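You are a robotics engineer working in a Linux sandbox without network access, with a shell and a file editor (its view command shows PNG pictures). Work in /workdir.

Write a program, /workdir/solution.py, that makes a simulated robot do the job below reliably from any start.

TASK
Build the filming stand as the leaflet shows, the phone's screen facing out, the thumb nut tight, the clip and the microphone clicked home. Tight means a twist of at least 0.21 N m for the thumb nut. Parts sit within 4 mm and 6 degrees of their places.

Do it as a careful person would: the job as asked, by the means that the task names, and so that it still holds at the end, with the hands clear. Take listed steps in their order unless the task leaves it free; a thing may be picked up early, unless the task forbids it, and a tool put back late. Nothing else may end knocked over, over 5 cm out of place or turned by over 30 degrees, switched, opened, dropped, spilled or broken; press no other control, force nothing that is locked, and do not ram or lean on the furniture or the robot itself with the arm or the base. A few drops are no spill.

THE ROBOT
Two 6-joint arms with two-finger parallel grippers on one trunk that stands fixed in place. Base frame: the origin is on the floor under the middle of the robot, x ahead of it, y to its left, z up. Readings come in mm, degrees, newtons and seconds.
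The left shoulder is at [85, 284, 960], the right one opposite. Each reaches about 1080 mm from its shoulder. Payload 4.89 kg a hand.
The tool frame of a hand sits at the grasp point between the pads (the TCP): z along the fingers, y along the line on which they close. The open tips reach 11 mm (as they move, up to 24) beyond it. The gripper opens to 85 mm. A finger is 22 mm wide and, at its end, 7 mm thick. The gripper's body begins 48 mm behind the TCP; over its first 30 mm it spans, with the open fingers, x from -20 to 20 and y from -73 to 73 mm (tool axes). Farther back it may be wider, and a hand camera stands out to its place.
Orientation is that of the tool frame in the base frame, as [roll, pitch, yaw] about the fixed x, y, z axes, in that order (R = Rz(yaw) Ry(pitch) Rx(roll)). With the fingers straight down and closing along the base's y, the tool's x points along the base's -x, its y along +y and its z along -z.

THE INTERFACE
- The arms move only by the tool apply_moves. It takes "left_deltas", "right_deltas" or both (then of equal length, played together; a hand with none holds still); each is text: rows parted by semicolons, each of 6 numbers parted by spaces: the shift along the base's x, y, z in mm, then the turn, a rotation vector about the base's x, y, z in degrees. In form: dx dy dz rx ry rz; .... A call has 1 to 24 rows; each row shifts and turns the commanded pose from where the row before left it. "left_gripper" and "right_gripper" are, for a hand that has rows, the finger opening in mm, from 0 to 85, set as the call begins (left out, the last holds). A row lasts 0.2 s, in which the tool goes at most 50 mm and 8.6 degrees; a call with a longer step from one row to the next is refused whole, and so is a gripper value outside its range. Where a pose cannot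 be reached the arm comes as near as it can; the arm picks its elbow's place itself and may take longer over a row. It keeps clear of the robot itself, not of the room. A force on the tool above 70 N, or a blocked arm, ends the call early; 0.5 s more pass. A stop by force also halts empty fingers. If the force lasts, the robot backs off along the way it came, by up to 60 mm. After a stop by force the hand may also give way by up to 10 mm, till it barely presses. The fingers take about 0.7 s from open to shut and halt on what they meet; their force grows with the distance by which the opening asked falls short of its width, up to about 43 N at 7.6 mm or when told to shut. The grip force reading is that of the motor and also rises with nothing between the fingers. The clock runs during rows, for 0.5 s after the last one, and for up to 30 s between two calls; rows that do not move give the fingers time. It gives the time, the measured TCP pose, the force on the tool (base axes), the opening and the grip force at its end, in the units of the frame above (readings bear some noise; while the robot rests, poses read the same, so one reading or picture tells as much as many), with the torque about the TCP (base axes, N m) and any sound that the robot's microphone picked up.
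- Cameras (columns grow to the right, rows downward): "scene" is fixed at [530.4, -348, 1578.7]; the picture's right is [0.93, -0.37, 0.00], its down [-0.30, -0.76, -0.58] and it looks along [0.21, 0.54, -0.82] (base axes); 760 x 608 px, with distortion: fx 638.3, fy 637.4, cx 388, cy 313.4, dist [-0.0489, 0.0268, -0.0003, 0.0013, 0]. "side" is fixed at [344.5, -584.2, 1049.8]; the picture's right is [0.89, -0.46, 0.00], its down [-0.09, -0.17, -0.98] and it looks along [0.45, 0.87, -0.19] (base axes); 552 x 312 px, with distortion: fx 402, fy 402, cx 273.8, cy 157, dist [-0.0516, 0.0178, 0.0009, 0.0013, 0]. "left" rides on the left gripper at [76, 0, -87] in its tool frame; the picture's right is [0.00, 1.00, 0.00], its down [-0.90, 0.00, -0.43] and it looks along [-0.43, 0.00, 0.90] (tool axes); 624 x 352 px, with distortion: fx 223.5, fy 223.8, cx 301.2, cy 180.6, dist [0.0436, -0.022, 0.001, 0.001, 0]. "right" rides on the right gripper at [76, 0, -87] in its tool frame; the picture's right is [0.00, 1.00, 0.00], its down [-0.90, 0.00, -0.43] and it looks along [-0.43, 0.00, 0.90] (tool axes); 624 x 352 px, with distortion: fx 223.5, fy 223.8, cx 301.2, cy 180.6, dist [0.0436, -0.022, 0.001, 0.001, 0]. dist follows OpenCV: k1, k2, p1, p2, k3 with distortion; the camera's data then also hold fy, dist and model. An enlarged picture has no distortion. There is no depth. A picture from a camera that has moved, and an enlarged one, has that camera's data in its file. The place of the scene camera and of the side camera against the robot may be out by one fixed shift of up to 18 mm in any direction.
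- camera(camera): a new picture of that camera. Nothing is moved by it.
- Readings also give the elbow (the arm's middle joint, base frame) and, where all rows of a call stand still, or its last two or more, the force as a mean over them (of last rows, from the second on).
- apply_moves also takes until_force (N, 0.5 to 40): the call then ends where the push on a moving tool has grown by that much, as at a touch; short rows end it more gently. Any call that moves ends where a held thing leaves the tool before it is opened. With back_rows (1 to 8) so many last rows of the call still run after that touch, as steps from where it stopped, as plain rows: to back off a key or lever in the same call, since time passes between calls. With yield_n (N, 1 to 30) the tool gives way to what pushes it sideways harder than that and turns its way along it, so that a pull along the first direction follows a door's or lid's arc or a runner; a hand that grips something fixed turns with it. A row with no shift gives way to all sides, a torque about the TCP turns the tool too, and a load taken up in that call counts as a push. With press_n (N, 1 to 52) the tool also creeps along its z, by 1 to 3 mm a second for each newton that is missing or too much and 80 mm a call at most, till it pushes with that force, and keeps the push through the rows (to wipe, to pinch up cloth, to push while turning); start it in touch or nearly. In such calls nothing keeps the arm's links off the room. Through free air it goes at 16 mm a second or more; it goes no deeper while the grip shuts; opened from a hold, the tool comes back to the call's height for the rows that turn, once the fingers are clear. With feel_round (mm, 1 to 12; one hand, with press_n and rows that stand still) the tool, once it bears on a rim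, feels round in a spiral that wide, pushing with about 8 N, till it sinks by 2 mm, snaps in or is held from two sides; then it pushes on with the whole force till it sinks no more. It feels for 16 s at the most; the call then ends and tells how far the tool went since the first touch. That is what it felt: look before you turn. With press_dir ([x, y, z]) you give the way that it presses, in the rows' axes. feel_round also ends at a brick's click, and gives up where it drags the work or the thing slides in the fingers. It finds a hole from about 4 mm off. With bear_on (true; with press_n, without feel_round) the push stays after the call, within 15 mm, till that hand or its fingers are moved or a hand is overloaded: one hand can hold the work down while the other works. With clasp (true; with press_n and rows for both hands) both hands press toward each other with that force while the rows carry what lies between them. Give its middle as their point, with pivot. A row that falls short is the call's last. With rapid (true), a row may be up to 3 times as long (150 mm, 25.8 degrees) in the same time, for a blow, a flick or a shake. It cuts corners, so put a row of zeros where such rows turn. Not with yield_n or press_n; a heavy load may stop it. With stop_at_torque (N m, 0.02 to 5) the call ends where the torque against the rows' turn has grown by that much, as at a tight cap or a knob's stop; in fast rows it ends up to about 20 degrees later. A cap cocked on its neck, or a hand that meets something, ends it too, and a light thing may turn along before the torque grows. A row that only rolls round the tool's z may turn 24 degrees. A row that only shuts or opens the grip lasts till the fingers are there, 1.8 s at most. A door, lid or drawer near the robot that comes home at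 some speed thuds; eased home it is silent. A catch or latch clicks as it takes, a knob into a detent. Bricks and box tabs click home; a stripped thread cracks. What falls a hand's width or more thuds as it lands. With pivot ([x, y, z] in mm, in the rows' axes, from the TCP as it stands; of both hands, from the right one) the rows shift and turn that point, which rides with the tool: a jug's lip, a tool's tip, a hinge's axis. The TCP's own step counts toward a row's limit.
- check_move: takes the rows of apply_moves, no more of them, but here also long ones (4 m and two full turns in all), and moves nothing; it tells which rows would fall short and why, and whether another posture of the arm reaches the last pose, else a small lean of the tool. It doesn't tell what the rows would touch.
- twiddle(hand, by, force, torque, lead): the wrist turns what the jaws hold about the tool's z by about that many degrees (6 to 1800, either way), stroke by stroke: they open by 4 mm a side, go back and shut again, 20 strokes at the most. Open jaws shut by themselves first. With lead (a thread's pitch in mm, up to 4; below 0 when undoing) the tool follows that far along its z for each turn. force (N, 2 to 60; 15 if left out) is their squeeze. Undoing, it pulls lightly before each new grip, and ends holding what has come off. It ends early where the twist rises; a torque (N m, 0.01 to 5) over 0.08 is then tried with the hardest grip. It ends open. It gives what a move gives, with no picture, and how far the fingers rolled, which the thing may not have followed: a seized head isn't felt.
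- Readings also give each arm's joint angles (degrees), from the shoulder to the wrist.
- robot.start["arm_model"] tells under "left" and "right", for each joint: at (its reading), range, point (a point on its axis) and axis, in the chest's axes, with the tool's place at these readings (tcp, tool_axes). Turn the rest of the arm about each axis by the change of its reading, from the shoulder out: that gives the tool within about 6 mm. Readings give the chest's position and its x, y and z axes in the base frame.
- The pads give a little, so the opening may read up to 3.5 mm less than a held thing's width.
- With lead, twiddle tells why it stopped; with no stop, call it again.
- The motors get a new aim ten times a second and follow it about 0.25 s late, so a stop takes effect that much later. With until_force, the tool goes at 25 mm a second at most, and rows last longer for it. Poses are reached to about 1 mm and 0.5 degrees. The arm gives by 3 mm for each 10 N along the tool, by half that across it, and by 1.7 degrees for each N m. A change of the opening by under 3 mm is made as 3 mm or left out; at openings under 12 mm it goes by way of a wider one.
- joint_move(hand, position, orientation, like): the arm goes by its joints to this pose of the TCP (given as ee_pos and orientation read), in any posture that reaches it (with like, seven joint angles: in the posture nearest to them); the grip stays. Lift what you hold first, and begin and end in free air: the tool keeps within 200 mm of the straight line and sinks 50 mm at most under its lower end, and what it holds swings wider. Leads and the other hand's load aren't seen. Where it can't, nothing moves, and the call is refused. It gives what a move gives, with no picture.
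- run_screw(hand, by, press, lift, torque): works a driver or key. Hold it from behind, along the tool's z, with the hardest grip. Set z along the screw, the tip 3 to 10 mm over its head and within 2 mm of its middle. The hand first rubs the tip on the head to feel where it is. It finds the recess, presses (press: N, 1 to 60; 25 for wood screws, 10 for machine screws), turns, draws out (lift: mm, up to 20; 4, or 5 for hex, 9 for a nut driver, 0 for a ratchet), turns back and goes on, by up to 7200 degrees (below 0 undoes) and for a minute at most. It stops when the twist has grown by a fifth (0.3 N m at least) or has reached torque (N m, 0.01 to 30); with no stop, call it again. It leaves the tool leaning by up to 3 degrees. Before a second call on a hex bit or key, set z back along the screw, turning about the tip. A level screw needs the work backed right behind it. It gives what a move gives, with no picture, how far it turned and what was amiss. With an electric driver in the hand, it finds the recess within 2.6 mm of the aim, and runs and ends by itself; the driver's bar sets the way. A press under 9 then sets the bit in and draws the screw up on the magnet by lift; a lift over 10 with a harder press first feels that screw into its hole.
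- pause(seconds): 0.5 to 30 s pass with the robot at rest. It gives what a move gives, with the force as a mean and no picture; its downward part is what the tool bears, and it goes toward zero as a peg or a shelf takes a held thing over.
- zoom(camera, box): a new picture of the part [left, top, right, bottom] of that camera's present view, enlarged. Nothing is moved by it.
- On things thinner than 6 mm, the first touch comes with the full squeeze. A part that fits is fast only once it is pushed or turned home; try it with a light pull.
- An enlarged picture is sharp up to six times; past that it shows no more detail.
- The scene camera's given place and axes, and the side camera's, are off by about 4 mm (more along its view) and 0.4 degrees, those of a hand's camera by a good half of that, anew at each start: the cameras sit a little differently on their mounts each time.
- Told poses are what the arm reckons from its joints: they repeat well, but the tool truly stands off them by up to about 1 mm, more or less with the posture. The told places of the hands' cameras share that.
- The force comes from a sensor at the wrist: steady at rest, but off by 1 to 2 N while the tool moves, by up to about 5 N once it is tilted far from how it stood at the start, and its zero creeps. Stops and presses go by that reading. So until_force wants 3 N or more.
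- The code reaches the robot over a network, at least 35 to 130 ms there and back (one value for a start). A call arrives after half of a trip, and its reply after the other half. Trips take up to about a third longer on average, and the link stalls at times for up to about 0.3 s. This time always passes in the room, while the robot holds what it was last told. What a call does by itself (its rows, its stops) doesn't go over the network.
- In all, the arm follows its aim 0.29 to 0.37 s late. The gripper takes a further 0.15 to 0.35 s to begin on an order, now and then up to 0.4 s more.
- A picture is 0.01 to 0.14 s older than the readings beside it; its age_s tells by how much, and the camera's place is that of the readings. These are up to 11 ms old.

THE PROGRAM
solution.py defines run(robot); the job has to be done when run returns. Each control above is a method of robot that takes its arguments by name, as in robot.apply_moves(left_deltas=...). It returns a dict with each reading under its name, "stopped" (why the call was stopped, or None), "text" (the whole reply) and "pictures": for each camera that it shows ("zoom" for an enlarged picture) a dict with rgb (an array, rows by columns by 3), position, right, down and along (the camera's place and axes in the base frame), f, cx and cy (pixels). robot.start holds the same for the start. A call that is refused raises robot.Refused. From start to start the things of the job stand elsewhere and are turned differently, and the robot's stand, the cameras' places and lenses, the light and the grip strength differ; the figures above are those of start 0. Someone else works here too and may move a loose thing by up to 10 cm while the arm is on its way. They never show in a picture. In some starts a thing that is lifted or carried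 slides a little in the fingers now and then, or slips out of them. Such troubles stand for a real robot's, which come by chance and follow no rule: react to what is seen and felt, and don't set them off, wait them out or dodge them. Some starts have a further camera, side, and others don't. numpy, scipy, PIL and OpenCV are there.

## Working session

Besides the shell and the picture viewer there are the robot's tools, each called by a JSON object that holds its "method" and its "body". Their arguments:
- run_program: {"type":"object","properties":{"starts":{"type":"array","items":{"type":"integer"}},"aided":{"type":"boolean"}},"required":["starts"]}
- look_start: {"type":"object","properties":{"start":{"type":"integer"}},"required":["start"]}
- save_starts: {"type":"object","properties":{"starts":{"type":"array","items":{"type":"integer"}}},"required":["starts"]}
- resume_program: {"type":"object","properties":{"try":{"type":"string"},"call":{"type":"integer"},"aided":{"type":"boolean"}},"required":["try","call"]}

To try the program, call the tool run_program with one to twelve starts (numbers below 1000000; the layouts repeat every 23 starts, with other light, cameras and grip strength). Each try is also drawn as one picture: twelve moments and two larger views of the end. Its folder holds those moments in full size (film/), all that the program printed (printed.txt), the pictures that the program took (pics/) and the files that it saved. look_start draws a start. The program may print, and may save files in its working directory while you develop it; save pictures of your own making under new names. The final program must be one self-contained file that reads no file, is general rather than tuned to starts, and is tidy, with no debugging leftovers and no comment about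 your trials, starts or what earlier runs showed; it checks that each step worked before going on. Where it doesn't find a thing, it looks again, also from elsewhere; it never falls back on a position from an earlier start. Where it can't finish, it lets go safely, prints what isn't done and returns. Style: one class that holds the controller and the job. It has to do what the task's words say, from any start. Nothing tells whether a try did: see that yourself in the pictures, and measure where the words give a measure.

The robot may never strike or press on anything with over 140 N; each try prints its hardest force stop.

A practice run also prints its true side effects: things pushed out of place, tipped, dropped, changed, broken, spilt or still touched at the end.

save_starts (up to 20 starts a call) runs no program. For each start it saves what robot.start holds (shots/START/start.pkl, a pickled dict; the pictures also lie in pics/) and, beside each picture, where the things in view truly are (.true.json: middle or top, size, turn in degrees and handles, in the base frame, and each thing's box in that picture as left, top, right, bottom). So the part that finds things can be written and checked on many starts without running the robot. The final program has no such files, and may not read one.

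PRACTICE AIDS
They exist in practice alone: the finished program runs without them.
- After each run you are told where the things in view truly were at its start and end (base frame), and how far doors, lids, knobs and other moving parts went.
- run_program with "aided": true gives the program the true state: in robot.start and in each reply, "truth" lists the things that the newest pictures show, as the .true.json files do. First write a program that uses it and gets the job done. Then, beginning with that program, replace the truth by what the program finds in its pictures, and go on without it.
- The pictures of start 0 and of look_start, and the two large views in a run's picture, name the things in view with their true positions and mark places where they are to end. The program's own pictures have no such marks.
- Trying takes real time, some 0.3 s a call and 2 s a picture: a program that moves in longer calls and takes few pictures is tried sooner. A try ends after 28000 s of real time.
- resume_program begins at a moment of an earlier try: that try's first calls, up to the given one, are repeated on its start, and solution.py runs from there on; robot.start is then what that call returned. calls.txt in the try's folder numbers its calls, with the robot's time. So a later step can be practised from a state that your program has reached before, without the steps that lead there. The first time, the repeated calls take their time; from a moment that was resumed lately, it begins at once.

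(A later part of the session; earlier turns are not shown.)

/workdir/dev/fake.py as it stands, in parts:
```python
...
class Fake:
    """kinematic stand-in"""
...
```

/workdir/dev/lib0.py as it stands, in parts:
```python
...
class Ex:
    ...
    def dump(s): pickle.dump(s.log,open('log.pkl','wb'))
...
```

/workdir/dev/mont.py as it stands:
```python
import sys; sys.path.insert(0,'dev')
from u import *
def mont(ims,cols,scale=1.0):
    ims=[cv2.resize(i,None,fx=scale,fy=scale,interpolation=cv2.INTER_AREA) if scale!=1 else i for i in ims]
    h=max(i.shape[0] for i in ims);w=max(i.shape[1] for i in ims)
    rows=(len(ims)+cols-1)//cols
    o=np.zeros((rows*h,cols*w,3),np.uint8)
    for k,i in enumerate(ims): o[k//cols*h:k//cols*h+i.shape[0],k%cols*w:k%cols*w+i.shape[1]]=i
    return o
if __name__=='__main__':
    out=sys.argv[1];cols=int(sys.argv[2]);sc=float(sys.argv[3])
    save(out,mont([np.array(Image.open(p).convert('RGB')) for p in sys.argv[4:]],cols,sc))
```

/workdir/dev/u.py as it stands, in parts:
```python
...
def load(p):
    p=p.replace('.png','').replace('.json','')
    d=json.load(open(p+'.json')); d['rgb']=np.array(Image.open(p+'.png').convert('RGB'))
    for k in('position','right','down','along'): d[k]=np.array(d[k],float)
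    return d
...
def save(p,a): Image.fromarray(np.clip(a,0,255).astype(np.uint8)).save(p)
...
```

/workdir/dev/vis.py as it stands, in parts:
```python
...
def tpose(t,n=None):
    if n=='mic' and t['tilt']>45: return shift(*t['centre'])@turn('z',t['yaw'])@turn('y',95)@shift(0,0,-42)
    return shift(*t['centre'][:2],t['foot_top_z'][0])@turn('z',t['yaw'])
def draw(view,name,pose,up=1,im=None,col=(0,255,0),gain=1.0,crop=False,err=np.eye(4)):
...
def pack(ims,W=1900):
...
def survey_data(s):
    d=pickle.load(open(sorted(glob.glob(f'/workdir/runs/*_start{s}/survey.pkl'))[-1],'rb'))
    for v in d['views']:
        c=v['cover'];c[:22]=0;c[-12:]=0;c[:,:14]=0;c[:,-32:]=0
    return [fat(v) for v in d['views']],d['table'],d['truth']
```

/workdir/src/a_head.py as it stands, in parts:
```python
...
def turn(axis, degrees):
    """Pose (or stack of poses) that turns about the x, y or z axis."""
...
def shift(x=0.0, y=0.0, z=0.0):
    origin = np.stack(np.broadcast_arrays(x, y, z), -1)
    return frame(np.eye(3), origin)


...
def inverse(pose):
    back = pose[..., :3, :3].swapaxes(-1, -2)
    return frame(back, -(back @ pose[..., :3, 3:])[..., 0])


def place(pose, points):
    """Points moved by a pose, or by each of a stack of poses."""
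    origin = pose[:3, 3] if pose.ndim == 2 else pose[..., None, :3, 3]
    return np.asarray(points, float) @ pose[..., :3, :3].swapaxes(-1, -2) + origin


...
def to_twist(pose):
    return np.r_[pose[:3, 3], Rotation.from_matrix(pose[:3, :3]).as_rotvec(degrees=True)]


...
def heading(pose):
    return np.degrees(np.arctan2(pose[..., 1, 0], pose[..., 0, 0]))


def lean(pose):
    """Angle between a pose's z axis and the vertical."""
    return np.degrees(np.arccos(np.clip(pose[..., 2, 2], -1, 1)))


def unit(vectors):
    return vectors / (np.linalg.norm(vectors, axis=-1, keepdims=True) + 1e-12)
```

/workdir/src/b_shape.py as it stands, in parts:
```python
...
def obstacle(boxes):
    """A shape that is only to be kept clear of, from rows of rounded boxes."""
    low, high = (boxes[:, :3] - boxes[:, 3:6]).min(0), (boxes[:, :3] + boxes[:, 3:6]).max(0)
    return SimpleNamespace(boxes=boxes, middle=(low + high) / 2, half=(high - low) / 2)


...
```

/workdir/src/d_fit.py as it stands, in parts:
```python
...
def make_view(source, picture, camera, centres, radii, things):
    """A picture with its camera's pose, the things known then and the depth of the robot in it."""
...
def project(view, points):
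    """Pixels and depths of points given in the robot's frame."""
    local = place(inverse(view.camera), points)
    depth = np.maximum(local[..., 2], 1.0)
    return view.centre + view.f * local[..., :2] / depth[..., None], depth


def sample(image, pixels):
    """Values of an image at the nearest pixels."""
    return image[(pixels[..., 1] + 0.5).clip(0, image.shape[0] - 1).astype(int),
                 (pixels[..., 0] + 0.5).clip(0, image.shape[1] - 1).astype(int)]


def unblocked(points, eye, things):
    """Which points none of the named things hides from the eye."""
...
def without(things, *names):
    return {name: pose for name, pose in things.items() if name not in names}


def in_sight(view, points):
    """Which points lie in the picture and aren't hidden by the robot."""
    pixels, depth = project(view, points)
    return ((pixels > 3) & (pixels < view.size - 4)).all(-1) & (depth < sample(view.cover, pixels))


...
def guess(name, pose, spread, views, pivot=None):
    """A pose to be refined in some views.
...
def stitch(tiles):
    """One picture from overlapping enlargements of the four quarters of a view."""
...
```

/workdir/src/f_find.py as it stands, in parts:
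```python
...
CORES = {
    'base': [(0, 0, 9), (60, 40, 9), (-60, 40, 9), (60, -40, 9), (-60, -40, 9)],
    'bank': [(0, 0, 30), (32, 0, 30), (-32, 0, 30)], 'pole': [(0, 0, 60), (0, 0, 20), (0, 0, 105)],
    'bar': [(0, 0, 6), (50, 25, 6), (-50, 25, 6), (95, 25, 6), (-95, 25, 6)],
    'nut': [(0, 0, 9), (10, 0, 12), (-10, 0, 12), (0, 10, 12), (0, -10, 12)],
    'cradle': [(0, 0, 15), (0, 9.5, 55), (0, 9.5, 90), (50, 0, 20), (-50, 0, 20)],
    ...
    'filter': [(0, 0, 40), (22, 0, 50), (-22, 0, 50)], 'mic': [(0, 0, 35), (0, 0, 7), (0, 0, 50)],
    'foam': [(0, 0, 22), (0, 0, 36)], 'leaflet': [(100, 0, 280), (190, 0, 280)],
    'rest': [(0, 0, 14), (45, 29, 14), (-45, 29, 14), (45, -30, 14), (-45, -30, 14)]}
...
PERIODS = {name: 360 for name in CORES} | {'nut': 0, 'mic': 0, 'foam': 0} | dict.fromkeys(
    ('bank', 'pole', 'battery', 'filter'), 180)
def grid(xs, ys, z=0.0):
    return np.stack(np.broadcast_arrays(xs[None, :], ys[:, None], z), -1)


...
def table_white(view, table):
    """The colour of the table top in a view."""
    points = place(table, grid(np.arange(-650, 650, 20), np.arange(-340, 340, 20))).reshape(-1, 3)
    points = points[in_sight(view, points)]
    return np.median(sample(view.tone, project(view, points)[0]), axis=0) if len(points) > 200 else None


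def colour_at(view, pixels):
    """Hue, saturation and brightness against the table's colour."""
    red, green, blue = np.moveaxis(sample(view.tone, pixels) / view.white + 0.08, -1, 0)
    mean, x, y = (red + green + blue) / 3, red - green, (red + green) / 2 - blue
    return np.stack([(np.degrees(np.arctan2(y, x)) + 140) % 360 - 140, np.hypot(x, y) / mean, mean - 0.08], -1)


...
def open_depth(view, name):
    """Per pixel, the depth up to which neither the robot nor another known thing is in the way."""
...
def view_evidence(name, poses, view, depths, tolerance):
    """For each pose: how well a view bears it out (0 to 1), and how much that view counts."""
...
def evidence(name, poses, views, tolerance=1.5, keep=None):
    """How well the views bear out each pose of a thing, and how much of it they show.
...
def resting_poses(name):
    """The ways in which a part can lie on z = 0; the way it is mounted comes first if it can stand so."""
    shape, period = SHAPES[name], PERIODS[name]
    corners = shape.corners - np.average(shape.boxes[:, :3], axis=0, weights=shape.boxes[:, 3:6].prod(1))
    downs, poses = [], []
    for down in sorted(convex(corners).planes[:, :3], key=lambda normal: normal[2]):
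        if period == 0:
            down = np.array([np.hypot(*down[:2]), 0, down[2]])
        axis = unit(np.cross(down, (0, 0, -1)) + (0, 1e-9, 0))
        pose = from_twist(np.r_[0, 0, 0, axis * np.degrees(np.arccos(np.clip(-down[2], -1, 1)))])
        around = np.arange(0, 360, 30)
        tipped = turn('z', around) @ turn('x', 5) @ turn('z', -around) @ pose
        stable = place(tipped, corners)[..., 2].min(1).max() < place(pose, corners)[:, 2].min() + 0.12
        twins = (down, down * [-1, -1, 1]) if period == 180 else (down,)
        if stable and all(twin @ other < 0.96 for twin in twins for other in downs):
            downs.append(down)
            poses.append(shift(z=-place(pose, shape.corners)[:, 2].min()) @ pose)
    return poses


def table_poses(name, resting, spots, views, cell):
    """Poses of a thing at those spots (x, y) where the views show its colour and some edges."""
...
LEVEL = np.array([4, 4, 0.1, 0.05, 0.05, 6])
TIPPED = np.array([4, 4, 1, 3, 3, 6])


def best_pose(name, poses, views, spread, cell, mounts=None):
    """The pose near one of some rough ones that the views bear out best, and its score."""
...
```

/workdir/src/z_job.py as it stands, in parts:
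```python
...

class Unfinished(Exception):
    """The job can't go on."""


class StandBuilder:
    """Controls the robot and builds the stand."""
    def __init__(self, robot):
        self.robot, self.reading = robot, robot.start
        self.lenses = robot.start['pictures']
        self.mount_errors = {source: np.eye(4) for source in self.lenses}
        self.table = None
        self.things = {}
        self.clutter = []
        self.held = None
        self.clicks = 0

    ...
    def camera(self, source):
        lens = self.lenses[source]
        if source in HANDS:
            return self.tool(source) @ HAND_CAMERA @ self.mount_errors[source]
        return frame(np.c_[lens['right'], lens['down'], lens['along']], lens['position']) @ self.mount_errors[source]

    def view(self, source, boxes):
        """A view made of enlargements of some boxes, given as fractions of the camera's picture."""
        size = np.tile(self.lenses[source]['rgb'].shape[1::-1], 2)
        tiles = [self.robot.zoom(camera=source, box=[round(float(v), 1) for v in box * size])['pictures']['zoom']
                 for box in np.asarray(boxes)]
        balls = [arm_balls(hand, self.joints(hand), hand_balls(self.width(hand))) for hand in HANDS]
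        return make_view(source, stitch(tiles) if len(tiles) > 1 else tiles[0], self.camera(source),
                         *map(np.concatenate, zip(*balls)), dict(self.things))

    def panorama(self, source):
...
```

```bash
cd /workdir; python3 - <<'EOF'
p='/workdir/src/f_find.py';s=open(p).read()
s=s.replace('''        around = np.arange(0, 360, 30)
''','''        around = np.arange(90, 450, 30 if period else 180)
''').replace("place(pose, corners)[:, 2].min() + 0.12","place(pose, corners)[:, 2].min()")
s=s.replace("'leaflet': [(100, 0, 280), (190, 0, 280)]","'leaflet': [(0, 0, 130), (100, 0, 280), (190, 0, 280)]")
s+='''

def slot_poses(rest):
    """Poses of a flat thing that stands in either slot of the rest."""
    along, across, facing, tipped = np.array(
        list(product(range(-45, 46, 3), (-20, 20), (0, 180), (-3, 0, 3))), float).T
    return rest @ shift(along, across, 6) @ turn('x', tipped) @ turn('z', facing)


def screen_in_front(pose, views):
    """The phone's pose, turned round if the views show its blue back where the screen should be."""
    votes = 0.0
    for view in views:
        facing = -unit(place(inverse(pose), view.camera[:3, 3]) - SHAPES['phone'].middle)[1]
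        spots = grid(np.linspace(-45, 45, 5), np.array([32.0, 44, 56]), -3.7 * np.sign(facing))
        points = place(pose, spots.reshape(-1, 3)[:, [0, 2, 1]])
        seen = in_sight(view, points) & unblocked(points, view.camera[:3, 3], without(view.things, 'phone'))
        if abs(facing) > 0.15 and seen.any():
            hue, saturation, brightness = np.median(colour_at(view, project(view, points[seen])[0]), axis=0)
            blue = hue < -90 and saturation > 0.12 and brightness > 0.3
            votes += facing * seen.mean() * (-1 if blue else 1)
    return pose if votes >= 0 else pose @ turn('z', 180)


def camera_shift(view, names):
    """The sideways shift of a view's camera that lays some known things onto their images."""
    steps = np.arange(-27.0, 28, 1.5)
    shifts = shift(*grid(steps, steps).reshape(-1, 3).T)
    total = 0
    for name in names:
        poses = view.camera @ inverse(shifts) @ inverse(view.camera) @ view.things[name]
        total += evidence(name, poses, [view], 2.5)[0] * np.linalg.norm(SHAPES[name].half) ** 0.5
    return shifts[np.argmax(total)]


def find_clutter(views, table, cell=15.0):
    """Boxes (table frame) around whatever else stands on the table: what all views show as not bare."""
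    heights = np.arange(8, 150, 12.0)
    xs, ys = np.arange(-660, 661, cell), np.arange(-345, 346, cell)
    local = np.stack([grid(xs, ys, z) for z in heights])
    points = place(table, local.reshape(-1, 3))
    taken, bare = np.zeros(len(points)), np.zeros(len(points))
    for view in views:
        pixels, depth = project(view, points)
        seen = sample(open_depth(view, None), pixels) > depth + 300
        _, saturation, brightness = colour_at(view, pixels).T
        plain = (saturation < 0.17) & (brightness > 0.5)
        taken += seen & ~plain
        bare += seen & plain
    filled = ((taken >= 2) & (bare <= 0.2 * taken)).reshape(local.shape[:3])
    filled[1:] &= np.logical_or.accumulate(filled[:3]).any(0)
    tops = (filled * (heights[:, None, None] + 12)).max(0) * cv2.morphologyEx(
        filled[:4].any(0).astype(np.uint8), cv2.MORPH_OPEN, np.ones((2, 2)))
    count, labels = cv2.connectedComponents((tops > 0).astype(np.uint8))
    clutter = []
    for label in range(1, count):
        middles, half = local[0][labels == label], tops[labels == label] / 2
        clutter.append(obstacle(np.c_[middles[:, :2], half, np.full((len(half), 2), cell), half, 0 * half + cell]))
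    return clutter
'''
open(p,'w').write(s)

p='/workdir/src/z_job.py';s=open(p).read()
s=s.replace('''        self.table = None
''','''        self.whites = dict.fromkeys(self.lenses, np.array([180.0, 169, 150]))
        self.table = None
''')
s=s.replace('''        return make_view(source, stitch(tiles) if len(tiles) > 1 else tiles[0], self.camera(source),
                         *map(np.concatenate, zip(*balls)), dict(self.things))
''','''        view = make_view(source, stitch(tiles) if len(tiles) > 1 else tiles[0], self.camera(source),
                         *map(np.concatenate, zip(*balls)), dict(self.things))
        view.white = self.whites[source]
        return view
''')
s+='''
    def search(self, name, views, around=None, radius=0.0, fallen=False, mounts=None):
        """The best pose for a thing on the table, or near a point of it, and its score."""
        cell = 10.0 if name == 'leaflet' else 3.0 if around is not None and radius < 30 else 5.0
        spots = place(self.table, grid(np.arange(-670, 670, cell), np.arange(-355, 355, cell))).reshape(-1, 3)[:, :2]
        if around is not None:
            spots = spots[np.linalg.norm(spots - around[:2], axis=1) < radius]
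        usual = {'leaflet': [turn('x', -28)], 'mic': RESTING['mic'][:2], 'phone': [], 'filter': []}.get(name, [np.eye(4)])
        found = [(None, 0.0)]
        for resting in RESTING[name] if fallen else usual:
            poses = table_poses(name, resting, spots, views, cell)
            found.append(best_pose(name, poses, views, TIPPED if lean(resting) > 1 else LEVEL, cell, mounts))
        if name in ('phone', 'filter') and 'rest' in self.things:
            found.append(best_pose(name, slot_poses(self.things['rest']), views, SLOTTED, 3.0, mounts))
        pose, score = max(found, key=lambda result: result[1])
        return screen_in_front(pose, views) if name == 'phone' and score else pose, score

    def calibrate(self, views):
        """Fits the cameras' mounting errors together with the poses of the things found so far."""
        guesses = [guess(name, pose, SLOTTED if name in ('phone', 'filter') else TIPPED if lean(pose) > 1 else LEVEL, views)
                   for name, pose in self.things.items() if name != 'leaflet']
        errors = fit(guesses, {view.source: MOUNT_DOUBT[view.source] for view in views}, reach=4)
        self.things.update({item.name: item.pose for item in guesses})
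        self.correct(views, errors)

    def correct(self, views, errors):
        for source, error in errors.items():
            self.mount_errors[source] = self.mount_errors[source] @ error
            for view in views:
                if view.source == source:
                    view.camera = view.camera @ error

    def take_stock(self, views):
        for source in {view.source for view in views}:
            whites = [table_white(view, self.table) for view in views if view.source == source]
            whites = [white for white in whites if white is not None]
            if whites:
                self.whites[source] = np.median(whites, axis=0)
        for view in views:
            view.things, view.white = self.things, self.whites[view.source]
        fixed, views = views[0], views[:0:-1]
        self.scores={}
        for name in SEARCH_ORDER:
            pose, score = self.search(name, views, mounts=MOUNT_DOUBT if name in SEARCH_ORDER[:3] else None)
            self.scores[name]=score
            if score > FOUND:
                self.things[name] = pose
            if name == 'rest':
                self.calibrate(views)
            if name == 'clip':
                self.correct([fixed], {'scene': camera_shift(fixed, without(self.things, 'leaflet'))})
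                views.append(fixed)
                self.calibrate(views)
        self.calibrate(views)
        self.clutter = find_clutter(views, self.table)
'''
s=s.replace('''class Unfinished(''','''RESTING = {name: resting_poses(name) for name in CORES if name != 'leaflet'}
SEARCH_ORDER = ('leaflet', 'base', 'bar', 'rest', 'phone', 'filter', 'bank', 'cradle', 'battery', 'foam',
                'nut', 'clip', 'mic', 'light', 'pole')
MOUNT_DOUBT = {'left': (2, 2, 2, 0.2, 0.2, 0.2), 'right': (2, 2, 2, 0.2, 0.2, 0.2), 'scene': (4, 4, 12, 0.3, 0.3, 0.3)}
FOUND = 0.33


class Unfinished(''')
open(p,'w').write(s)
p='/workdir/src/f_find.py';s=open(p).read()
s=s.replace("TIPPED = np.array([4, 4, 1, 3, 3, 6])\n","TIPPED = np.array([4, 4, 0.5, 1, 1, 6])\nSLOTTED = np.array([3, 3, 0.2, 2, 2, 1.5])\n")
open(p,'w').write(s)
EOF
cd dev; cat > t3.py <<'EOF'
from vis import *
from fake import Fake
def err(n,P,t):
    Q=tpose(t,n);d=place(P,SHAPES[n].middle)-t['centre'];per=PERIODS[n]
    a=0 if per==0 else (heading(P)-heading(Q)+per/2)%per-per/2
    if n=='mic': a=np.degrees(np.arccos(np.clip(P[:3,2]@Q[:3,2],-1,1)))
    return np.r_[d[:2],a].round(1)
if __name__=='__main__':
  for s in map(int,sys.argv[1:]):
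    V,T,th=survey_data(s);b=StandBuilder(Fake(s));b.table=T;t=time.time();b.take_stock(V)
    print(s,'%.0fs'%(time.time()-t),{k:to_twist(e).round(2).tolist() for k,e in b.mount_errors.items() if k!='side'})
    print('   ',' '.join('%s %.2f%s'%(n,b.scores[n],(lambda e:'' if np.abs(e).max()<1.6 else str(e))(err(n,b.things[n],th[n])) if n in b.things and n in th and n!='leaflet' else '?') for n in SEARCH_ORDER))
    if 'leaflet' in b.things: L=b.things['leaflet'];print('    leaflet',L[:3,3],heading(L).round(1),lean(L).round(1),'leaflet' in th and place(inverse(shift(*L[:3,3])@turn('z',heading(L))),th['leaflet']['centre']),'clutter',[(c.middle.round().tolist(),c.half.round().tolist()) for c in b.clutter],flush=True)
    pickle.dump(dict(things=b.things,table=T,clutter=b.clutter,errors=b.mount_errors),open(f'world{s}.pkl','wb'))
EOF
export OMP_NUM_THREADS=1 OPENBLAS_NUM_THREADS=1; (python3 t3.py 0 1 2 3 4 5 > o1.txt 2>&1 &  python3 t3.py 6 7 8 9 10 11 > o2.txt 2>&1; wait); cat o1.txt o2.txt
```

```text
0 35s {'scene': [-1.96, -8.85, 10.78, -0.33, -0.33, 0.13], 'right': [-0.34, 0.61, 1.97, -0.06, -0.07, 0.04], 'left': [-2.08, 2.19, 0.91, -0.23, 0.15, -0.11]}
    leaflet 0.64? base 0.71 bar 0.60 rest 0.38 phone 0.58 filter 0.61 bank 0.63 cradle 0.58 battery 0.78 foam 0.82 nut 0.67 clip 0.65 mic 0.71 light 0.60 pole 0.54[ 0.3 -2.1 -0.4]
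    leaflet [1037.81  156.88  743.24] -94.6 30.2 [ -2.96  98.26 129.76] clutter [([-652.0, -195.0, 76.0], [22.0, 165.0, 76.0]), ([270.0, -240.0, 70.0], [30.0, 45.0, 70.0]), ([338.0, -240.0, 58.0], [22.0, 45.0, 58.0]), ([308.0, -60.0, 76.0], [82.0, 75.0, 76.0]), ([-660.0, 255.0, 76.0], [15.0, 15.0, 76.0]), ([-615.0, 322.0, 76.0], [60.0, 38.0, 76.0]), ([30.0, 338.0, 16.0], [75.0, 22.0, 16.0])]
1 31s {'scene': [2.34, 1.37, 8.41, 0.42, 0.01, -0.52], 'right': [2.0, 0.51, 5.88, -0.22, -0.11, 0.01], 'left': [0.65, 2.07, 8.24, -0.03, -0.25, -0.0]}
    leaflet 0.75? base 0.56 bar 0.48 rest 0.41[ -1.    0.4 179.3] phone 0.56 filter 0.62 bank 0.52 cradle 0.46 battery 0.60 foam 0.55 nut 0.44 clip 0.47 mic 0.60 light 0.54 pole 0.59
    leaflet [1068.63  144.5   744.35] -94.3 30.4 [ -1.54  94.52 128.65] clutter [([-660.0, -270.0, 76.0], [15.0, 90.0, 76.0]), ([375.0, -345.0, 10.0], [90.0, 15.0, 10.0]), ([525.0, -345.0, 10.0], [15.0, 15.0, 10.0]), ([285.0, -225.0, 76.0], [30.0, 45.0, 76.0]), ([338.0, -210.0, 76.0], [22.0, 60.0, 76.0]), ([465.0, -195.0, 76.0], [30.0, 30.0, 76.0]), ([570.0, -180.0, 64.0], [45.0, 45.0, 64.0]), ([300.0, -45.0, 52.0], [75.0, 75.0, 52.0]), ([570.0, -38.0, 64.0], [45.0, 52.0, 64.0]), ([660.0, 22.0, 40.0], [15.0, 98.0, 40.0]), ([465.0, -8.0, 28.0], [30.0, 38.0, 28.0]), ([-592.0, 255.0, 76.0], [82.0, 105.0, 76.0]), ([-30.0, 345.0, 16.0], [15.0, 15.0, 16.0])]
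2 31s {'scene': [0.44, 5.93, 9.35, 0.21, -0.01, 0.17], 'right': [2.72, 2.07, 0.14, -0.08, 0.04, 0.09], 'left': [1.62, -0.3, -1.56, -0.03, 0.1, -0.01]}
    leaflet 0.75? base 0.68 bar 0.61 rest 0.44[  -0.1    0.9 -179.9] phone 0.61 filter 0.62 bank 0.69 cradle 0.64 battery 0.84 foam 0.83 nut 0.72 clip 0.63 mic 0.74 light 0.36[-14.   11.1 179.3] pole 0.52
    leaflet [ 747.45 -753.63  742.94] -134.7 29.4 [  2.49  94.69 130.06] clutter [([270.0, -232.0, 76.0], [15.0, 38.0, 76.0]), ([345.0, -255.0, 46.0], [15.0, 15.0, 46.0]), ([345.0, -210.0, 40.0], [15.0, 15.0, 40.0]), ([308.0, -52.0, 64.0], [82.0, 82.0, 64.0]), ([570.0, -45.0, 46.0], [60.0, 45.0, 46.0]), ([472.0, -30.0, 76.0], [38.0, 30.0, 76.0]), ([660.0, 180.0, 28.0], [15.0, 90.0, 28.0]), ([-608.0, 322.0, 76.0], [68.0, 38.0, 76.0]), ([-450.0, 338.0, 22.0], [90.0, 22.0, 22.0]), ([660.0, 330.0, 10.0], [15.0, 30.0, 10.0]), ([45.0, 345.0, 16.0], [30.0, 15.0, 16.0]), ([322.0, 345.0, 10.0], [22.0, 15.0, 10.0]), ([458.0, 345.0, 10.0], [52.0, 15.0, 10.0])]
3 31s {'scene': [-1.56, 13.62, 3.08, 0.12, -0.07, 0.09], 'right': [-1.38, -0.33, -3.91, -0.16, -0.17, 0.08], 'left': [-0.71, 1.51, 4.53, -0.16, 0.09, -0.4]}
    leaflet 0.75? base 0.63 bar 0.65 rest 0.37[ -0.5   0.1 179.9] phone 0.54 filter 0.46 bank 0.45 cradle 0.57 battery 0.63 foam 0.65 nut 0.65 clip 0.52 mic 0.59 light 0.45 pole 0.57
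    leaflet [1056.57   54.32  744.  ] -90.5 29.8 [ -1.51  95.42 129.  ] clutter [([-652.0, -225.0, 76.0], [22.0, 135.0, 76.0]), ([330.0, -240.0, 76.0], [60.0, 45.0, 76.0]), ([315.0, -60.0, 58.0], [90.0, 75.0, 58.0]), ([-638.0, 165.0, 76.0], [38.0, 135.0, 76.0]), ([8.0, 232.0, 16.0], [22.0, 22.0, 16.0]), ([0.0, 338.0, 16.0], [60.0, 22.0, 16.0]), ([270.0, 338.0, 16.0], [15.0, 22.0, 16.0]), ([158.0, 345.0, 10.0], [22.0, 15.0, 10.0])]
4 33s {'scene': [-0.39, 12.46, 5.02, 0.37, 0.08, 0.31], 'right': [1.28, -0.82, -0.45, -0.21, -0.03, 0.13], 'left': [-0.05, 2.83, -0.05, -0.01, -0.24, -0.04]}
    leaflet 0.81? base 0.70 bar 0.68 rest 0.45 phone 0.59 filter 0.62[-1.8 -1.1  0.5] bank 0.62 cradle 0.60[-1.6 -0.5 -0.4] battery 0.75 foam 0.81 nut 0.73 clip 0.56 mic 0.63 light 0.60 pole 0.59
    leaflet [1019.54  102.58  743.6 ] -93.1 29.8 [  0.25  97.62 129.4 ] clutter [([-450.0, -345.0, 28.0], [15.0, 15.0, 28.0]), ([-405.0, -345.0, 76.0], [15.0, 15.0, 76.0]), ([278.0, -240.0, 70.0], [22.0, 45.0, 70.0]), ([330.0, -225.0, 52.0], [15.0, 30.0, 52.0]), ([525.0, -202.0, 76.0], [90.0, 52.0, 76.0]), ([652.0, -172.0, 28.0], [22.0, 38.0, 28.0]), ([322.0, -98.0, 70.0], [52.0, 38.0, 70.0]), ([262.0, -98.0, 22.0], [22.0, 22.0, 22.0]), ([548.0, -75.0, 34.0], [38.0, 30.0, 34.0]), ([240.0, -75.0, 16.0], [15.0, 15.0, 16.0]), ([285.0, -8.0, 28.0], [60.0, 38.0, 28.0]), ([472.0, -38.0, 40.0], [22.0, 22.0, 40.0]), ([-652.0, 105.0, 22.0], [22.0, 75.0, 22.0]), ([-15.0, 248.0, 28.0], [30.0, 22.0, 28.0]), ([112.0, 338.0, 16.0], [68.0, 22.0, 16.0])]
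5 30s {'scene': [-0.37, 7.26, 14.22, -0.17, 0.19, 0.18], 'right': [0.21, 2.32, 1.63, -0.09, -0.27, -0.09], 'left': [2.29, 1.48, -0.43, 0.16, 0.15, 0.12]}
    leaflet 0.69? base 0.68 bar 0.62 rest 0.47 phone 0.68 filter 0.66 bank 0.64 cradle 0.61 battery 0.84 foam 0.64 nut 0.69 clip 0.66 mic 0.68 light 0.57 pole 0.60
    leaflet [999.43 139.98 743.87] -90.3 28.8 [  0.56  95.57 129.13] clutter [([-652.0, -172.0, 76.0], [22.0, 188.0, 76.0]), ([292.0, -240.0, 70.0], [22.0, 45.0, 70.0]), ([345.0, -240.0, 76.0], [15.0, 45.0, 76.0]), ([308.0, -52.0, 76.0], [68.0, 82.0, 76.0]), ([-652.0, 82.0, 16.0], [22.0, 22.0, 16.0]), ([-645.0, 158.0, 22.0], [30.0, 52.0, 22.0]), ([-15.0, 180.0, 34.0], [15.0, 15.0, 34.0]), ([-30.0, 210.0, 22.0], [15.0, 15.0, 22.0]), ([-52.0, 338.0, 16.0], [52.0, 22.0, 16.0])]
6 35s {'scene': [5.75, 5.06, 6.16, -0.58, -0.09, 0.37], 'right': [1.49, 1.17, -1.99, 0.03, -0.16, -0.05], 'left': [1.47, -1.35, -0.55, -0.23, 0.1, 0.1]}
    leaflet 0.66? base 0.72 bar 0.64 rest 0.47 phone 0.57 filter 0.57 bank 0.55[1.6 0.8 0.6] cradle 0.56 battery 0.67 foam 0.81 nut 0.60 clip 0.50 mic 0.60 light 0.57 pole 0.56
    leaflet [1058.13  176.12  742.44] -88.8 29.6 [ -0.8   96.91 130.56] clutter [([-645.0, -60.0, 76.0], [30.0, 300.0, 76.0]), ([338.0, -240.0, 70.0], [22.0, 45.0, 70.0]), ([278.0, -232.0, 76.0], [22.0, 38.0, 76.0]), ([285.0, -120.0, 76.0], [15.0, 15.0, 76.0]), ([360.0, -90.0, 64.0], [30.0, 45.0, 64.0]), ([240.0, -68.0, 34.0], [15.0, 22.0, 34.0]), ([480.0, -30.0, 22.0], [30.0, 30.0, 22.0]), ([-82.0, 308.0, 22.0], [38.0, 52.0, 22.0]), ([180.0, 330.0, 16.0], [15.0, 15.0, 16.0]), ([308.0, 330.0, 16.0], [22.0, 15.0, 16.0])]
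7 30s {'scene': [-2.65, 9.31, 13.29, 0.25, 0.19, 0.0], 'right': [-3.14, -0.67, 0.69, 0.13, -0.05, 0.18], 'left': [1.73, 0.34, 0.31, -0.11, 0.16, 0.05]}
    leaflet 0.75? base 0.72 bar 0.60 rest 0.44 phone 0.59 filter 0.67 bank 0.64 cradle 0.63 battery 0.86 foam 0.84 nut 0.73 clip 0.54 mic 0.64 light 0.57 pole 0.58
    leaflet [ 834.63 -654.74  743.04] -135.3 29.7 [  5.1   89.57 129.96] clutter [([-660.0, -330.0, 76.0], [15.0, 30.0, 76.0]), ([352.0, -240.0, 76.0], [22.0, 45.0, 76.0]), ([-660.0, -180.0, 34.0], [15.0, 15.0, 34.0]), ([338.0, -105.0, 64.0], [52.0, 30.0, 64.0]), ([270.0, -60.0, 40.0], [45.0, 60.0, 40.0]), ([585.0, -38.0, 40.0], [60.0, 38.0, 40.0]), ([480.0, -30.0, 64.0], [30.0, 30.0, 64.0]), ([660.0, 158.0, 28.0], [15.0, 68.0, 28.0]), ([-660.0, 225.0, 76.0], [15.0, 60.0, 76.0]), ([-112.0, 262.0, 52.0], [22.0, 38.0, 52.0]), ([-592.0, 330.0, 76.0], [82.0, 30.0, 76.0]), ([-128.0, 330.0, 28.0], [52.0, 30.0, 28.0]), ([645.0, 315.0, 16.0], [15.0, 15.0, 16.0]), ([315.0, 345.0, 10.0], [15.0, 15.0, 10.0])]
8 32s {'scene': [-4.44, 1.85, 6.92, 0.11, 0.39, 0.09], 'right': [2.15, 0.06, -2.06, -0.25, -0.25, 0.0], 'left': [1.91, -2.38, -8.16, -0.18, -0.12, 0.05]}
    leaflet 0.60? base 0.70 bar 0.67 rest 0.46 phone 0.57 filter 0.58 bank 0.66 cradle 0.65 battery 0.75 foam 0.78 nut 0.68 clip 0.60[-0.3 -0.5  1.6] mic 0.69 light 0.61 pole 0.59
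    leaflet [1117.13   58.24  742.59] -83.7 29.4 False clutter [([-660.0, -202.0, 76.0], [15.0, 158.0, 76.0]), ([315.0, -218.0, 76.0], [60.0, 52.0, 76.0]), ([278.0, -52.0, 76.0], [52.0, 82.0, 76.0]), ([330.0, -120.0, 16.0], [15.0, 15.0, 16.0]), ([-622.0, 188.0, 76.0], [52.0, 172.0, 76.0]), ([82.0, 330.0, 46.0], [38.0, 30.0, 46.0]), ([232.0, 338.0, 16.0], [52.0, 22.0, 16.0]), ([-390.0, 345.0, 16.0], [15.0, 15.0, 16.0])]
9 33s {'scene': [-2.61, 4.15, 12.66, -0.25, -0.13, 0.01], 'right': [-1.09, 0.51, -5.22, 0.09, 0.09, -0.06], 'left': [0.79, 1.72, 2.07, 0.13, 0.05, 0.04]}
    leaflet 0.61? base 0.77 bar 0.65 rest 0.49 phone 0.56 filter 0.58 bank 0.66 cradle 0.64 battery 0.85 foam 0.79 nut 0.65 clip 0.65 mic 0.65 light 0.59 pole 0.53
    leaflet [ 827.02 -619.19  744.15] -130.5 29.3 [  3.24  96.06 128.85] clutter [([-652.0, -30.0, 76.0], [22.0, 330.0, 76.0]), ([-90.0, -338.0, 76.0], [30.0, 22.0, 76.0]), ([345.0, -338.0, 76.0], [165.0, 22.0, 76.0]), ([285.0, -240.0, 76.0], [30.0, 45.0, 76.0]), ([352.0, -248.0, 76.0], [38.0, 52.0, 76.0]), ([472.0, -218.0, 58.0], [38.0, 38.0, 58.0]), ([300.0, -105.0, 34.0], [60.0, 30.0, 34.0]), ([600.0, 45.0, 76.0], [75.0, 150.0, 76.0]), ([240.0, -45.0, 34.0], [15.0, 30.0, 34.0]), ([472.0, -30.0, 76.0], [38.0, 30.0, 76.0]), ([292.0, 15.0, 10.0], [22.0, 15.0, 10.0]), ([-555.0, 345.0, 10.0], [15.0, 15.0, 10.0])]
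10 27s {'scene': [4.11, 10.78, -3.03, 0.03, -0.15, 0.23], 'right': [-1.76, 1.54, 4.09, 0.01, -0.32, -0.06], 'left': [-0.52, -0.69, -3.5, 0.1, -0.15, 0.1]}
    leaflet 0.67? base 0.58 bar 0.54 rest 0.42 phone 0.40[  -0.5   -0.2 -180. ] filter 0.46 bank 0.43 cradle 0.37 battery 0.52 foam 0.52 nut 0.53 clip 0.45 mic 0.63 light 0.57 pole 0.54
    leaflet [ 729.4  -778.67  739.98] -136.6 28.7 [  0.17  91.21 133.02] clutter [([-488.0, 0.0, 76.0], [188.0, 360.0, 76.0]), ([240.0, -345.0, 76.0], [180.0, 15.0, 76.0]), ([300.0, -218.0, 76.0], [30.0, 38.0, 76.0]), ([352.0, -225.0, 58.0], [22.0, 30.0, 58.0]), ([480.0, -210.0, 46.0], [30.0, 30.0, 46.0]), ([562.0, -172.0, 16.0], [22.0, 22.0, 16.0]), ([315.0, -52.0, 64.0], [75.0, 82.0, 64.0]), ([480.0, -120.0, 22.0], [15.0, 15.0, 22.0]), ([592.0, -45.0, 76.0], [52.0, 45.0, 76.0]), ([480.0, -30.0, 22.0], [30.0, 30.0, 22.0]), ([90.0, 195.0, 40.0], [15.0, 15.0, 40.0]), ([52.0, 270.0, 64.0], [38.0, 60.0, 64.0]), ([488.0, 345.0, 10.0], [22.0, 15.0, 10.0]), ([548.0, 345.0, 10.0], [38.0, 15.0, 10.0]), ([630.0, 345.0, 10.0], [30.0, 15.0, 10.0])]
11 30s {'scene': [-0.87, 5.6, 7.42, 0.03, -0.31, 0.23], 'right': [1.4, -0.01, -0.37, 0.05, -0.2, -0.1], 'left': [1.8, 1.54, 1.52, -0.36, -0.02, -0.03]}
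    leaflet 0.61? base 0.69 bar 0.58 rest 0.39[  0.3   1.2 179.7] phone 0.40[-3.  -0.1 -3.4] filter 0.56 bank 0.67 cradle 0.57 battery 0.72 foam 0.70 nut 0.69 clip 0.59 mic 0.62 light 0.38[-5.1 -8.4  0.3] pole 0.53
    leaflet [1079.3    57.8   741.76] -91.2 29.0 [ -5.1   88.61 131.24] clutter [([-638.0, 0.0, 76.0], [38.0, 360.0, 76.0]), ([352.0, -232.0, 46.0], [22.0, 52.0, 46.0]), ([278.0, -225.0, 76.0], [22.0, 30.0, 76.0]), ([292.0, -52.0, 76.0], [68.0, 82.0, 76.0]), ([60.0, 338.0, 16.0], [30.0, 22.0, 16.0])]
```

```bash
cd /workdir/dev; cat > t4.py <<'EOF'
from t3 import *
def restore(s):
    V,T,th=survey_data(s);b=StandBuilder(Fake(s));w=pickle.load(open(f'world{s}.pkl','rb'));b.table=T;b.things=w['things'];b.correct(V,w['errors'])
    for v in V: v.things=b.things;v.white=table_white(v,T);v.white=np.array([180,169,150.]) if v.white is None else v.white
    return b,V,th
if __name__=='__main__':
  for s in (1,10,8):
    b,V,th=restore(s)
    for it in range(3):
        print(s,{k:to_twist(e).round(2).tolist() for k,e in b.mount_errors.items() if k!='side'})
        print('   ',[(v.source[0],round(np.mean([evidence(n,b.things[n][None],[v],1.0)[0][0] for n in ('base','bar','bank','cradle','nut')]),2)) for v in V]);b.calibrate(V)
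  ims=[]
  b,V,th=restore(10)
  for v in V[:1]+V[3:]:
    im=None
    for n,p in b.things.items(): im=draw(v,n,p,im=im)
    ims.append(im if v.source!='scene' else im[300:1000,200:1400])
  save('v.png',pack([i[:600,150:1100] for i in ims[:4]]))
EOF
python3 t4.py
```

```text
1 {'scene': [2.34, 1.37, 8.41, 0.42, 0.01, -0.52], 'right': [2.0, 0.51, 5.88, -0.22, -0.11, 0.01], 'left': [0.65, 2.07, 8.24, -0.03, -0.25, -0.0]}
    [('s', np.float64(0.61)), ('l', np.float64(0.12)), ('r', np.float64(0.2)), ('l', np.float64(0.26)), ('l', np.float64(0.38)), ('r', np.float64(0.59)), ('r', np.float64(0.58))]
1 {'scene': [2.38, 1.73, 8.42, 0.44, 0.01, -0.51], 'right': [1.99, 0.46, 5.87, -0.22, -0.11, 0.01], 'left': [0.6, 1.99, 8.26, -0.05, -0.24, 0.0]}
    [('s', np.float64(0.6)), ('l', np.float64(0.12)), ('r', np.float64(0.2)), ('l', np.float64(0.26)), ('l', np.float64(0.38)), ('r', np.float64(0.59)), ('r', np.float64(0.58))]
1 {'scene': [2.45, 1.71, 8.18, 0.44, 0.01, -0.51], 'right': [2.01, 0.4, 5.83, -0.23, -0.11, 0.01], 'left': [0.57, 1.95, 8.27, -0.06, -0.24, 0.01]}
    [('s', np.float64(0.6)), ('l', np.float64(0.12)), ('r', np.float64(0.2)), ('l', np.float64(0.26)), ('l', np.float64(0.38)), ('r', np.float64(0.59)), ('r', np.float64(0.57))]
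10 {'scene': [4.11, 10.78, -3.03, 0.03, -0.15, 0.23], 'right': [-1.76, 1.54, 4.09, 0.01, -0.32, -0.06], 'left': [-0.52, -0.69, -3.5, 0.1, -0.15, 0.1]}
    [('s', np.float64(0.73)), ('l', np.float64(0.23)), ('r', np.float64(0.42)), ('l', np.float64(0.21)), ('l', np.float64(0.35)), ('r', np.float64(0.63)), ('r', np.float64(0.6))]
10 {'scene': [4.09, 10.65, -3.02, 0.02, -0.15, 0.23], 'right': [-1.77, 1.54, 4.14, 0.01, -0.31, -0.06], 'left': [-0.51, -0.79, -3.46, 0.1, -0.15, 0.1]}
    [('s', np.float64(0.73)), ('l', np.float64(0.23)), ('r', np.float64(0.43)), ('l', np.float64(0.21)), ('l', np.float64(0.35)), ('r', np.float64(0.63)), ('r', np.float64(0.6))]
10 {'scene': [4.09, 10.59, -2.98, 0.02, -0.15, 0.23], 'right': [-1.77, 1.54, 4.2, 0.01, -0.31, -0.06], 'left': [-0.52, -0.82, -3.44, 0.09, -0.15, 0.1]}
    [('s', np.float64(0.72)), ('l', np.float64(0.23)), ('r', np.float64(0.43)), ('l', np.float64(0.21)), ('l', np.float64(0.35)), ('r', np.float64(0.63)), ('r', np.float64(0.6))]
8 {'scene': [-4.44, 1.85, 6.92, 0.11, 0.39, 0.09], 'right': [2.15, 0.06, -2.06, -0.25, -0.25, 0.0], 'left': [1.91, -2.38, -8.16, -0.18, -0.12, 0.05]}
    [('s', np.float64(0.64)), ('l', np.float64(0.33)), ('r', np.float64(0.49)), ('l', np.float64(0.29)), ('l', np.float64(0.47)), ('r', np.float64(0.63)), ('r', np.float64(0.6))]
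8 {'scene': [-4.07, 1.46, 7.04, 0.09, 0.37, 0.09], 'right': [2.09, 0.08, -1.99, -0.25, -0.25, 0.0], 'left': [1.91, -2.4, -8.17, -0.19, -0.12, 0.05]}
    [('s', np.float64(0.63)), ('l', np.float64(0.33)), ('r', np.float64(0.49)), ('l', np.float64(0.29)), ('l', np.float64(0.47)), ('r', np.float64(0.63)), ('r', np.float64(0.6))]
8 {'scene': [-3.89, 1.33, 7.12, 0.09, 0.37, 0.1], 'right': [2.06, 0.07, -1.95, -0.25, -0.24, 0.01], 'left': [1.91, -2.4, -8.18, -0.19, -0.12, 0.05]}
    [('s', np.float64(0.63)), ('l', np.float64(0.33)), ('r', np.float64(0.49)), ('l', np.float64(0.29)), ('l', np.float64(0.47)), ('r', np.float64(0.63)), ('r', np.float64(0.6))]
```

View /workdir/dev/v.png

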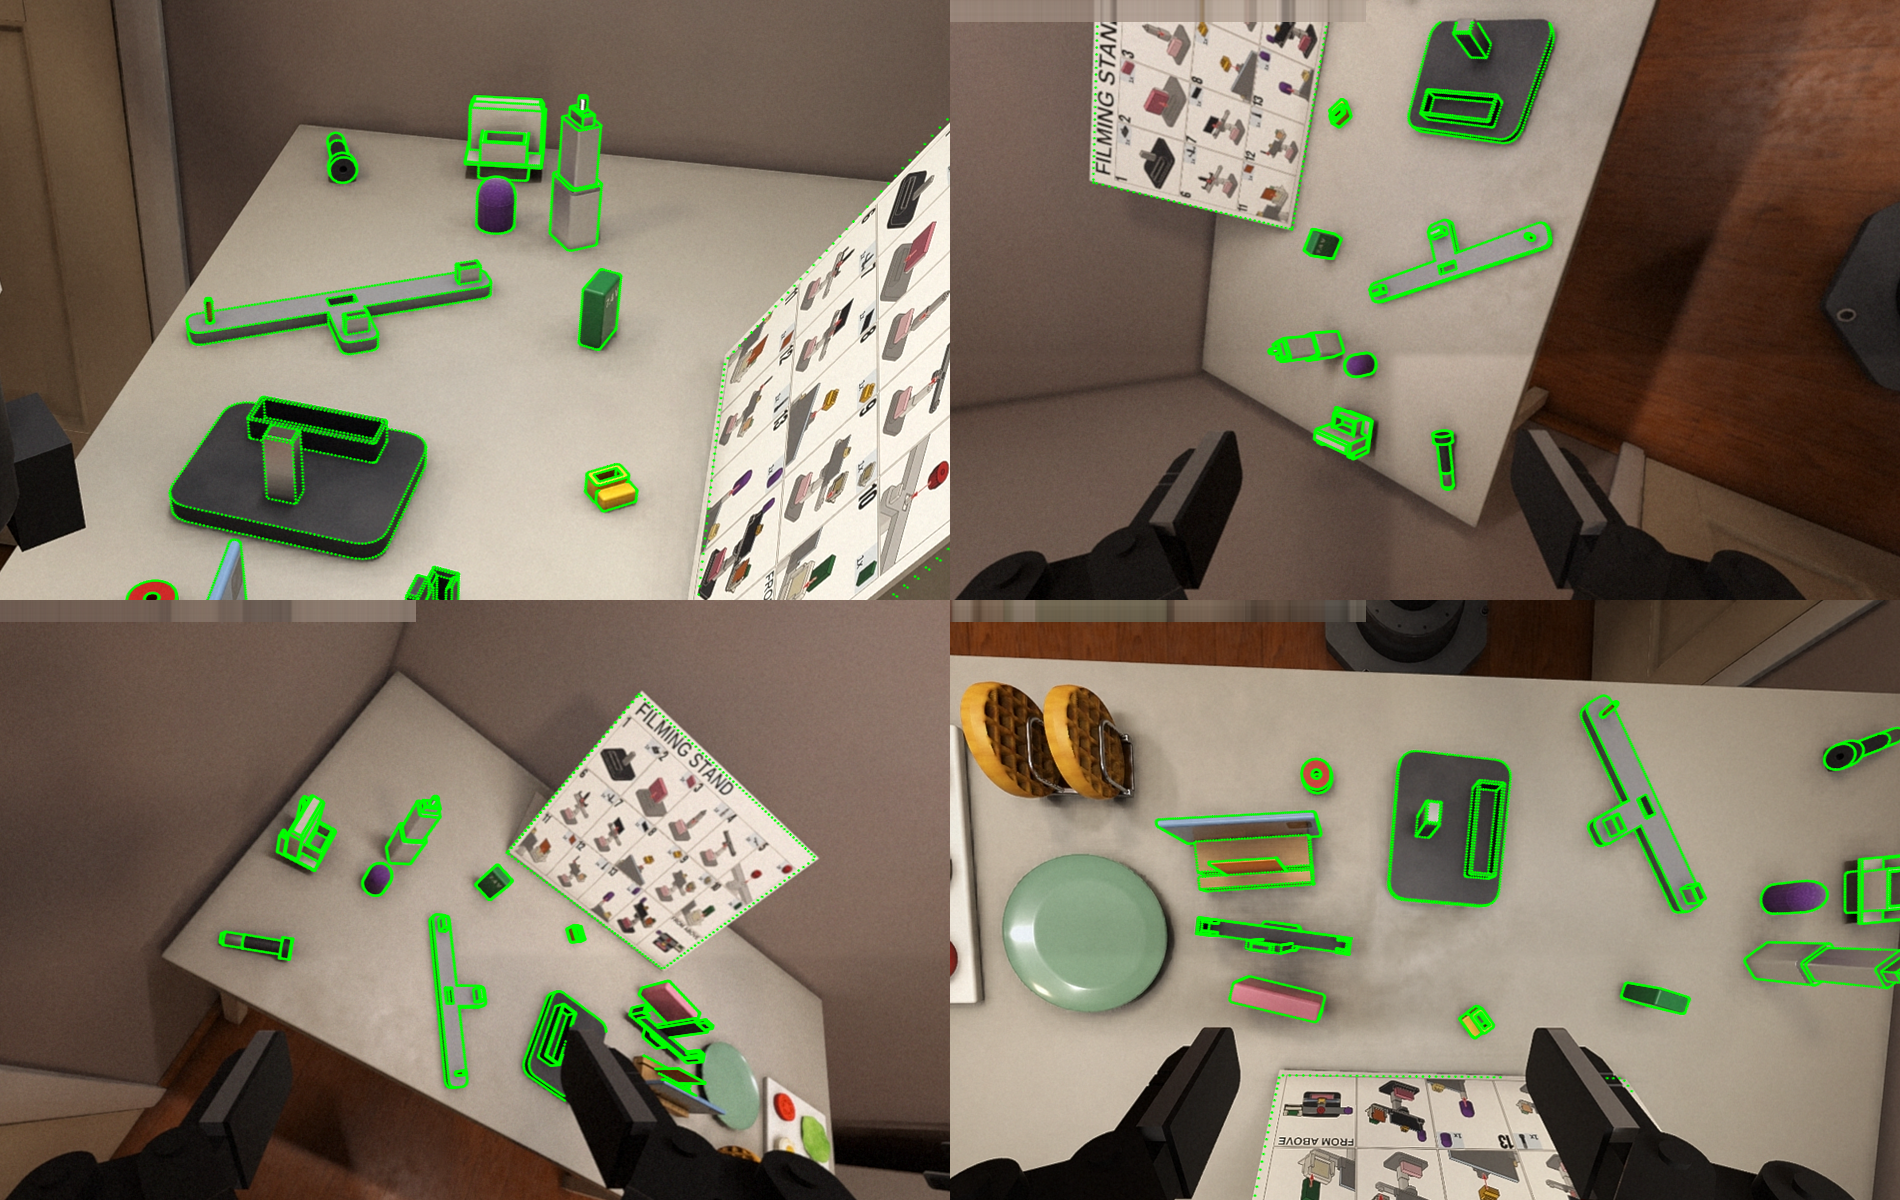

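```bash
cd /workdir/dev; cat > t5.py <<'EOF'
from t4 import *
ims=[]
for s,n in ((2,'light'),(11,'light'),(11,'phone'),(10,'phone')):
    b,V,th=restore(s);P=tpose(th[n],n);V=V[:0:-1]+V[:1]
    spots=place(b.table,grid(np.arange(-670,670,5),np.arange(-355,355,5))).reshape(-1,3)[:,:2]
    if n=='light':
        b.things.pop('pole');H=table_poses(n,np.eye(4),spots,V,5);d=np.linalg.norm(H[:,:3,3]-P[:3,3],axis=1);print(s,n,len(H),'nearest',d.min())
    print([ (v.source[0],*np.round(view_evidence(n,P[None],v,open_depth(v,n),4),2).ravel().tolist()) for v in V],evidence(n,np.array([P,b.things[n]]),V,4)[0])
    for v in V:
        uv=project(v,place(P,SHAPES[n].corners))[0];a=(uv.min(0)-8).clip(0).astype(int);c=(uv.max(0)+8).clip(0).astype(int);im=v.rgb[a[1]:c[1],a[0]:c[0]]
        if im.size>300 and max(im.shape)<400: ims.append(cv2.resize(im,None,fx=200/im.shape[0],fy=200/im.shape[0],interpolation=cv2.INTER_CUBIC)[:,:400])
save('v.png',pack(ims))
EOF
python3 t5.py
```

```text
2 light 107500 nearest 5.495523654358648
[('r', 0.76, 0.53), ('r', 0.68, 0.96), ('l', 0.62, 0.7), ('l', 0.54, 0.67), ('r', 0.47, 0.05), ('l', 0.57, 0.05), ('s', 0.69, 1.33)] [0.63 0.46]
11 light 107500 nearest 9.05538513813736
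[('r', 0.6, 0.53), ('r', 0.72, 0.19), ('l', 0.64, 0.77), ('l', 0.76, 1.11), ('r', 0.7, 0.02), ('l', 0.5, 0.83), ('s', 0.69, 1.0)] [0.63 0.48]
[('r', 0.61, 0.33), ('r', 0.64, 0.43), ('l', 0.0, 0.0), ('l', 0.0, 0.0), ('r', 0.56, 0.2), ('l', 0.57, 0.09), ('s', 0.62, 0.44)] [0.56 0.55]
[('r', 0.58, 0.35), ('r', 0.63, 0.41), ('l', 0.57, 0.02), ('l', 0.0, 0.0), ('r', 0.46, 0.02), ('l', 0.0, 0.0), ('s', 0.64, 0.81)] [0.57 0.59]
```

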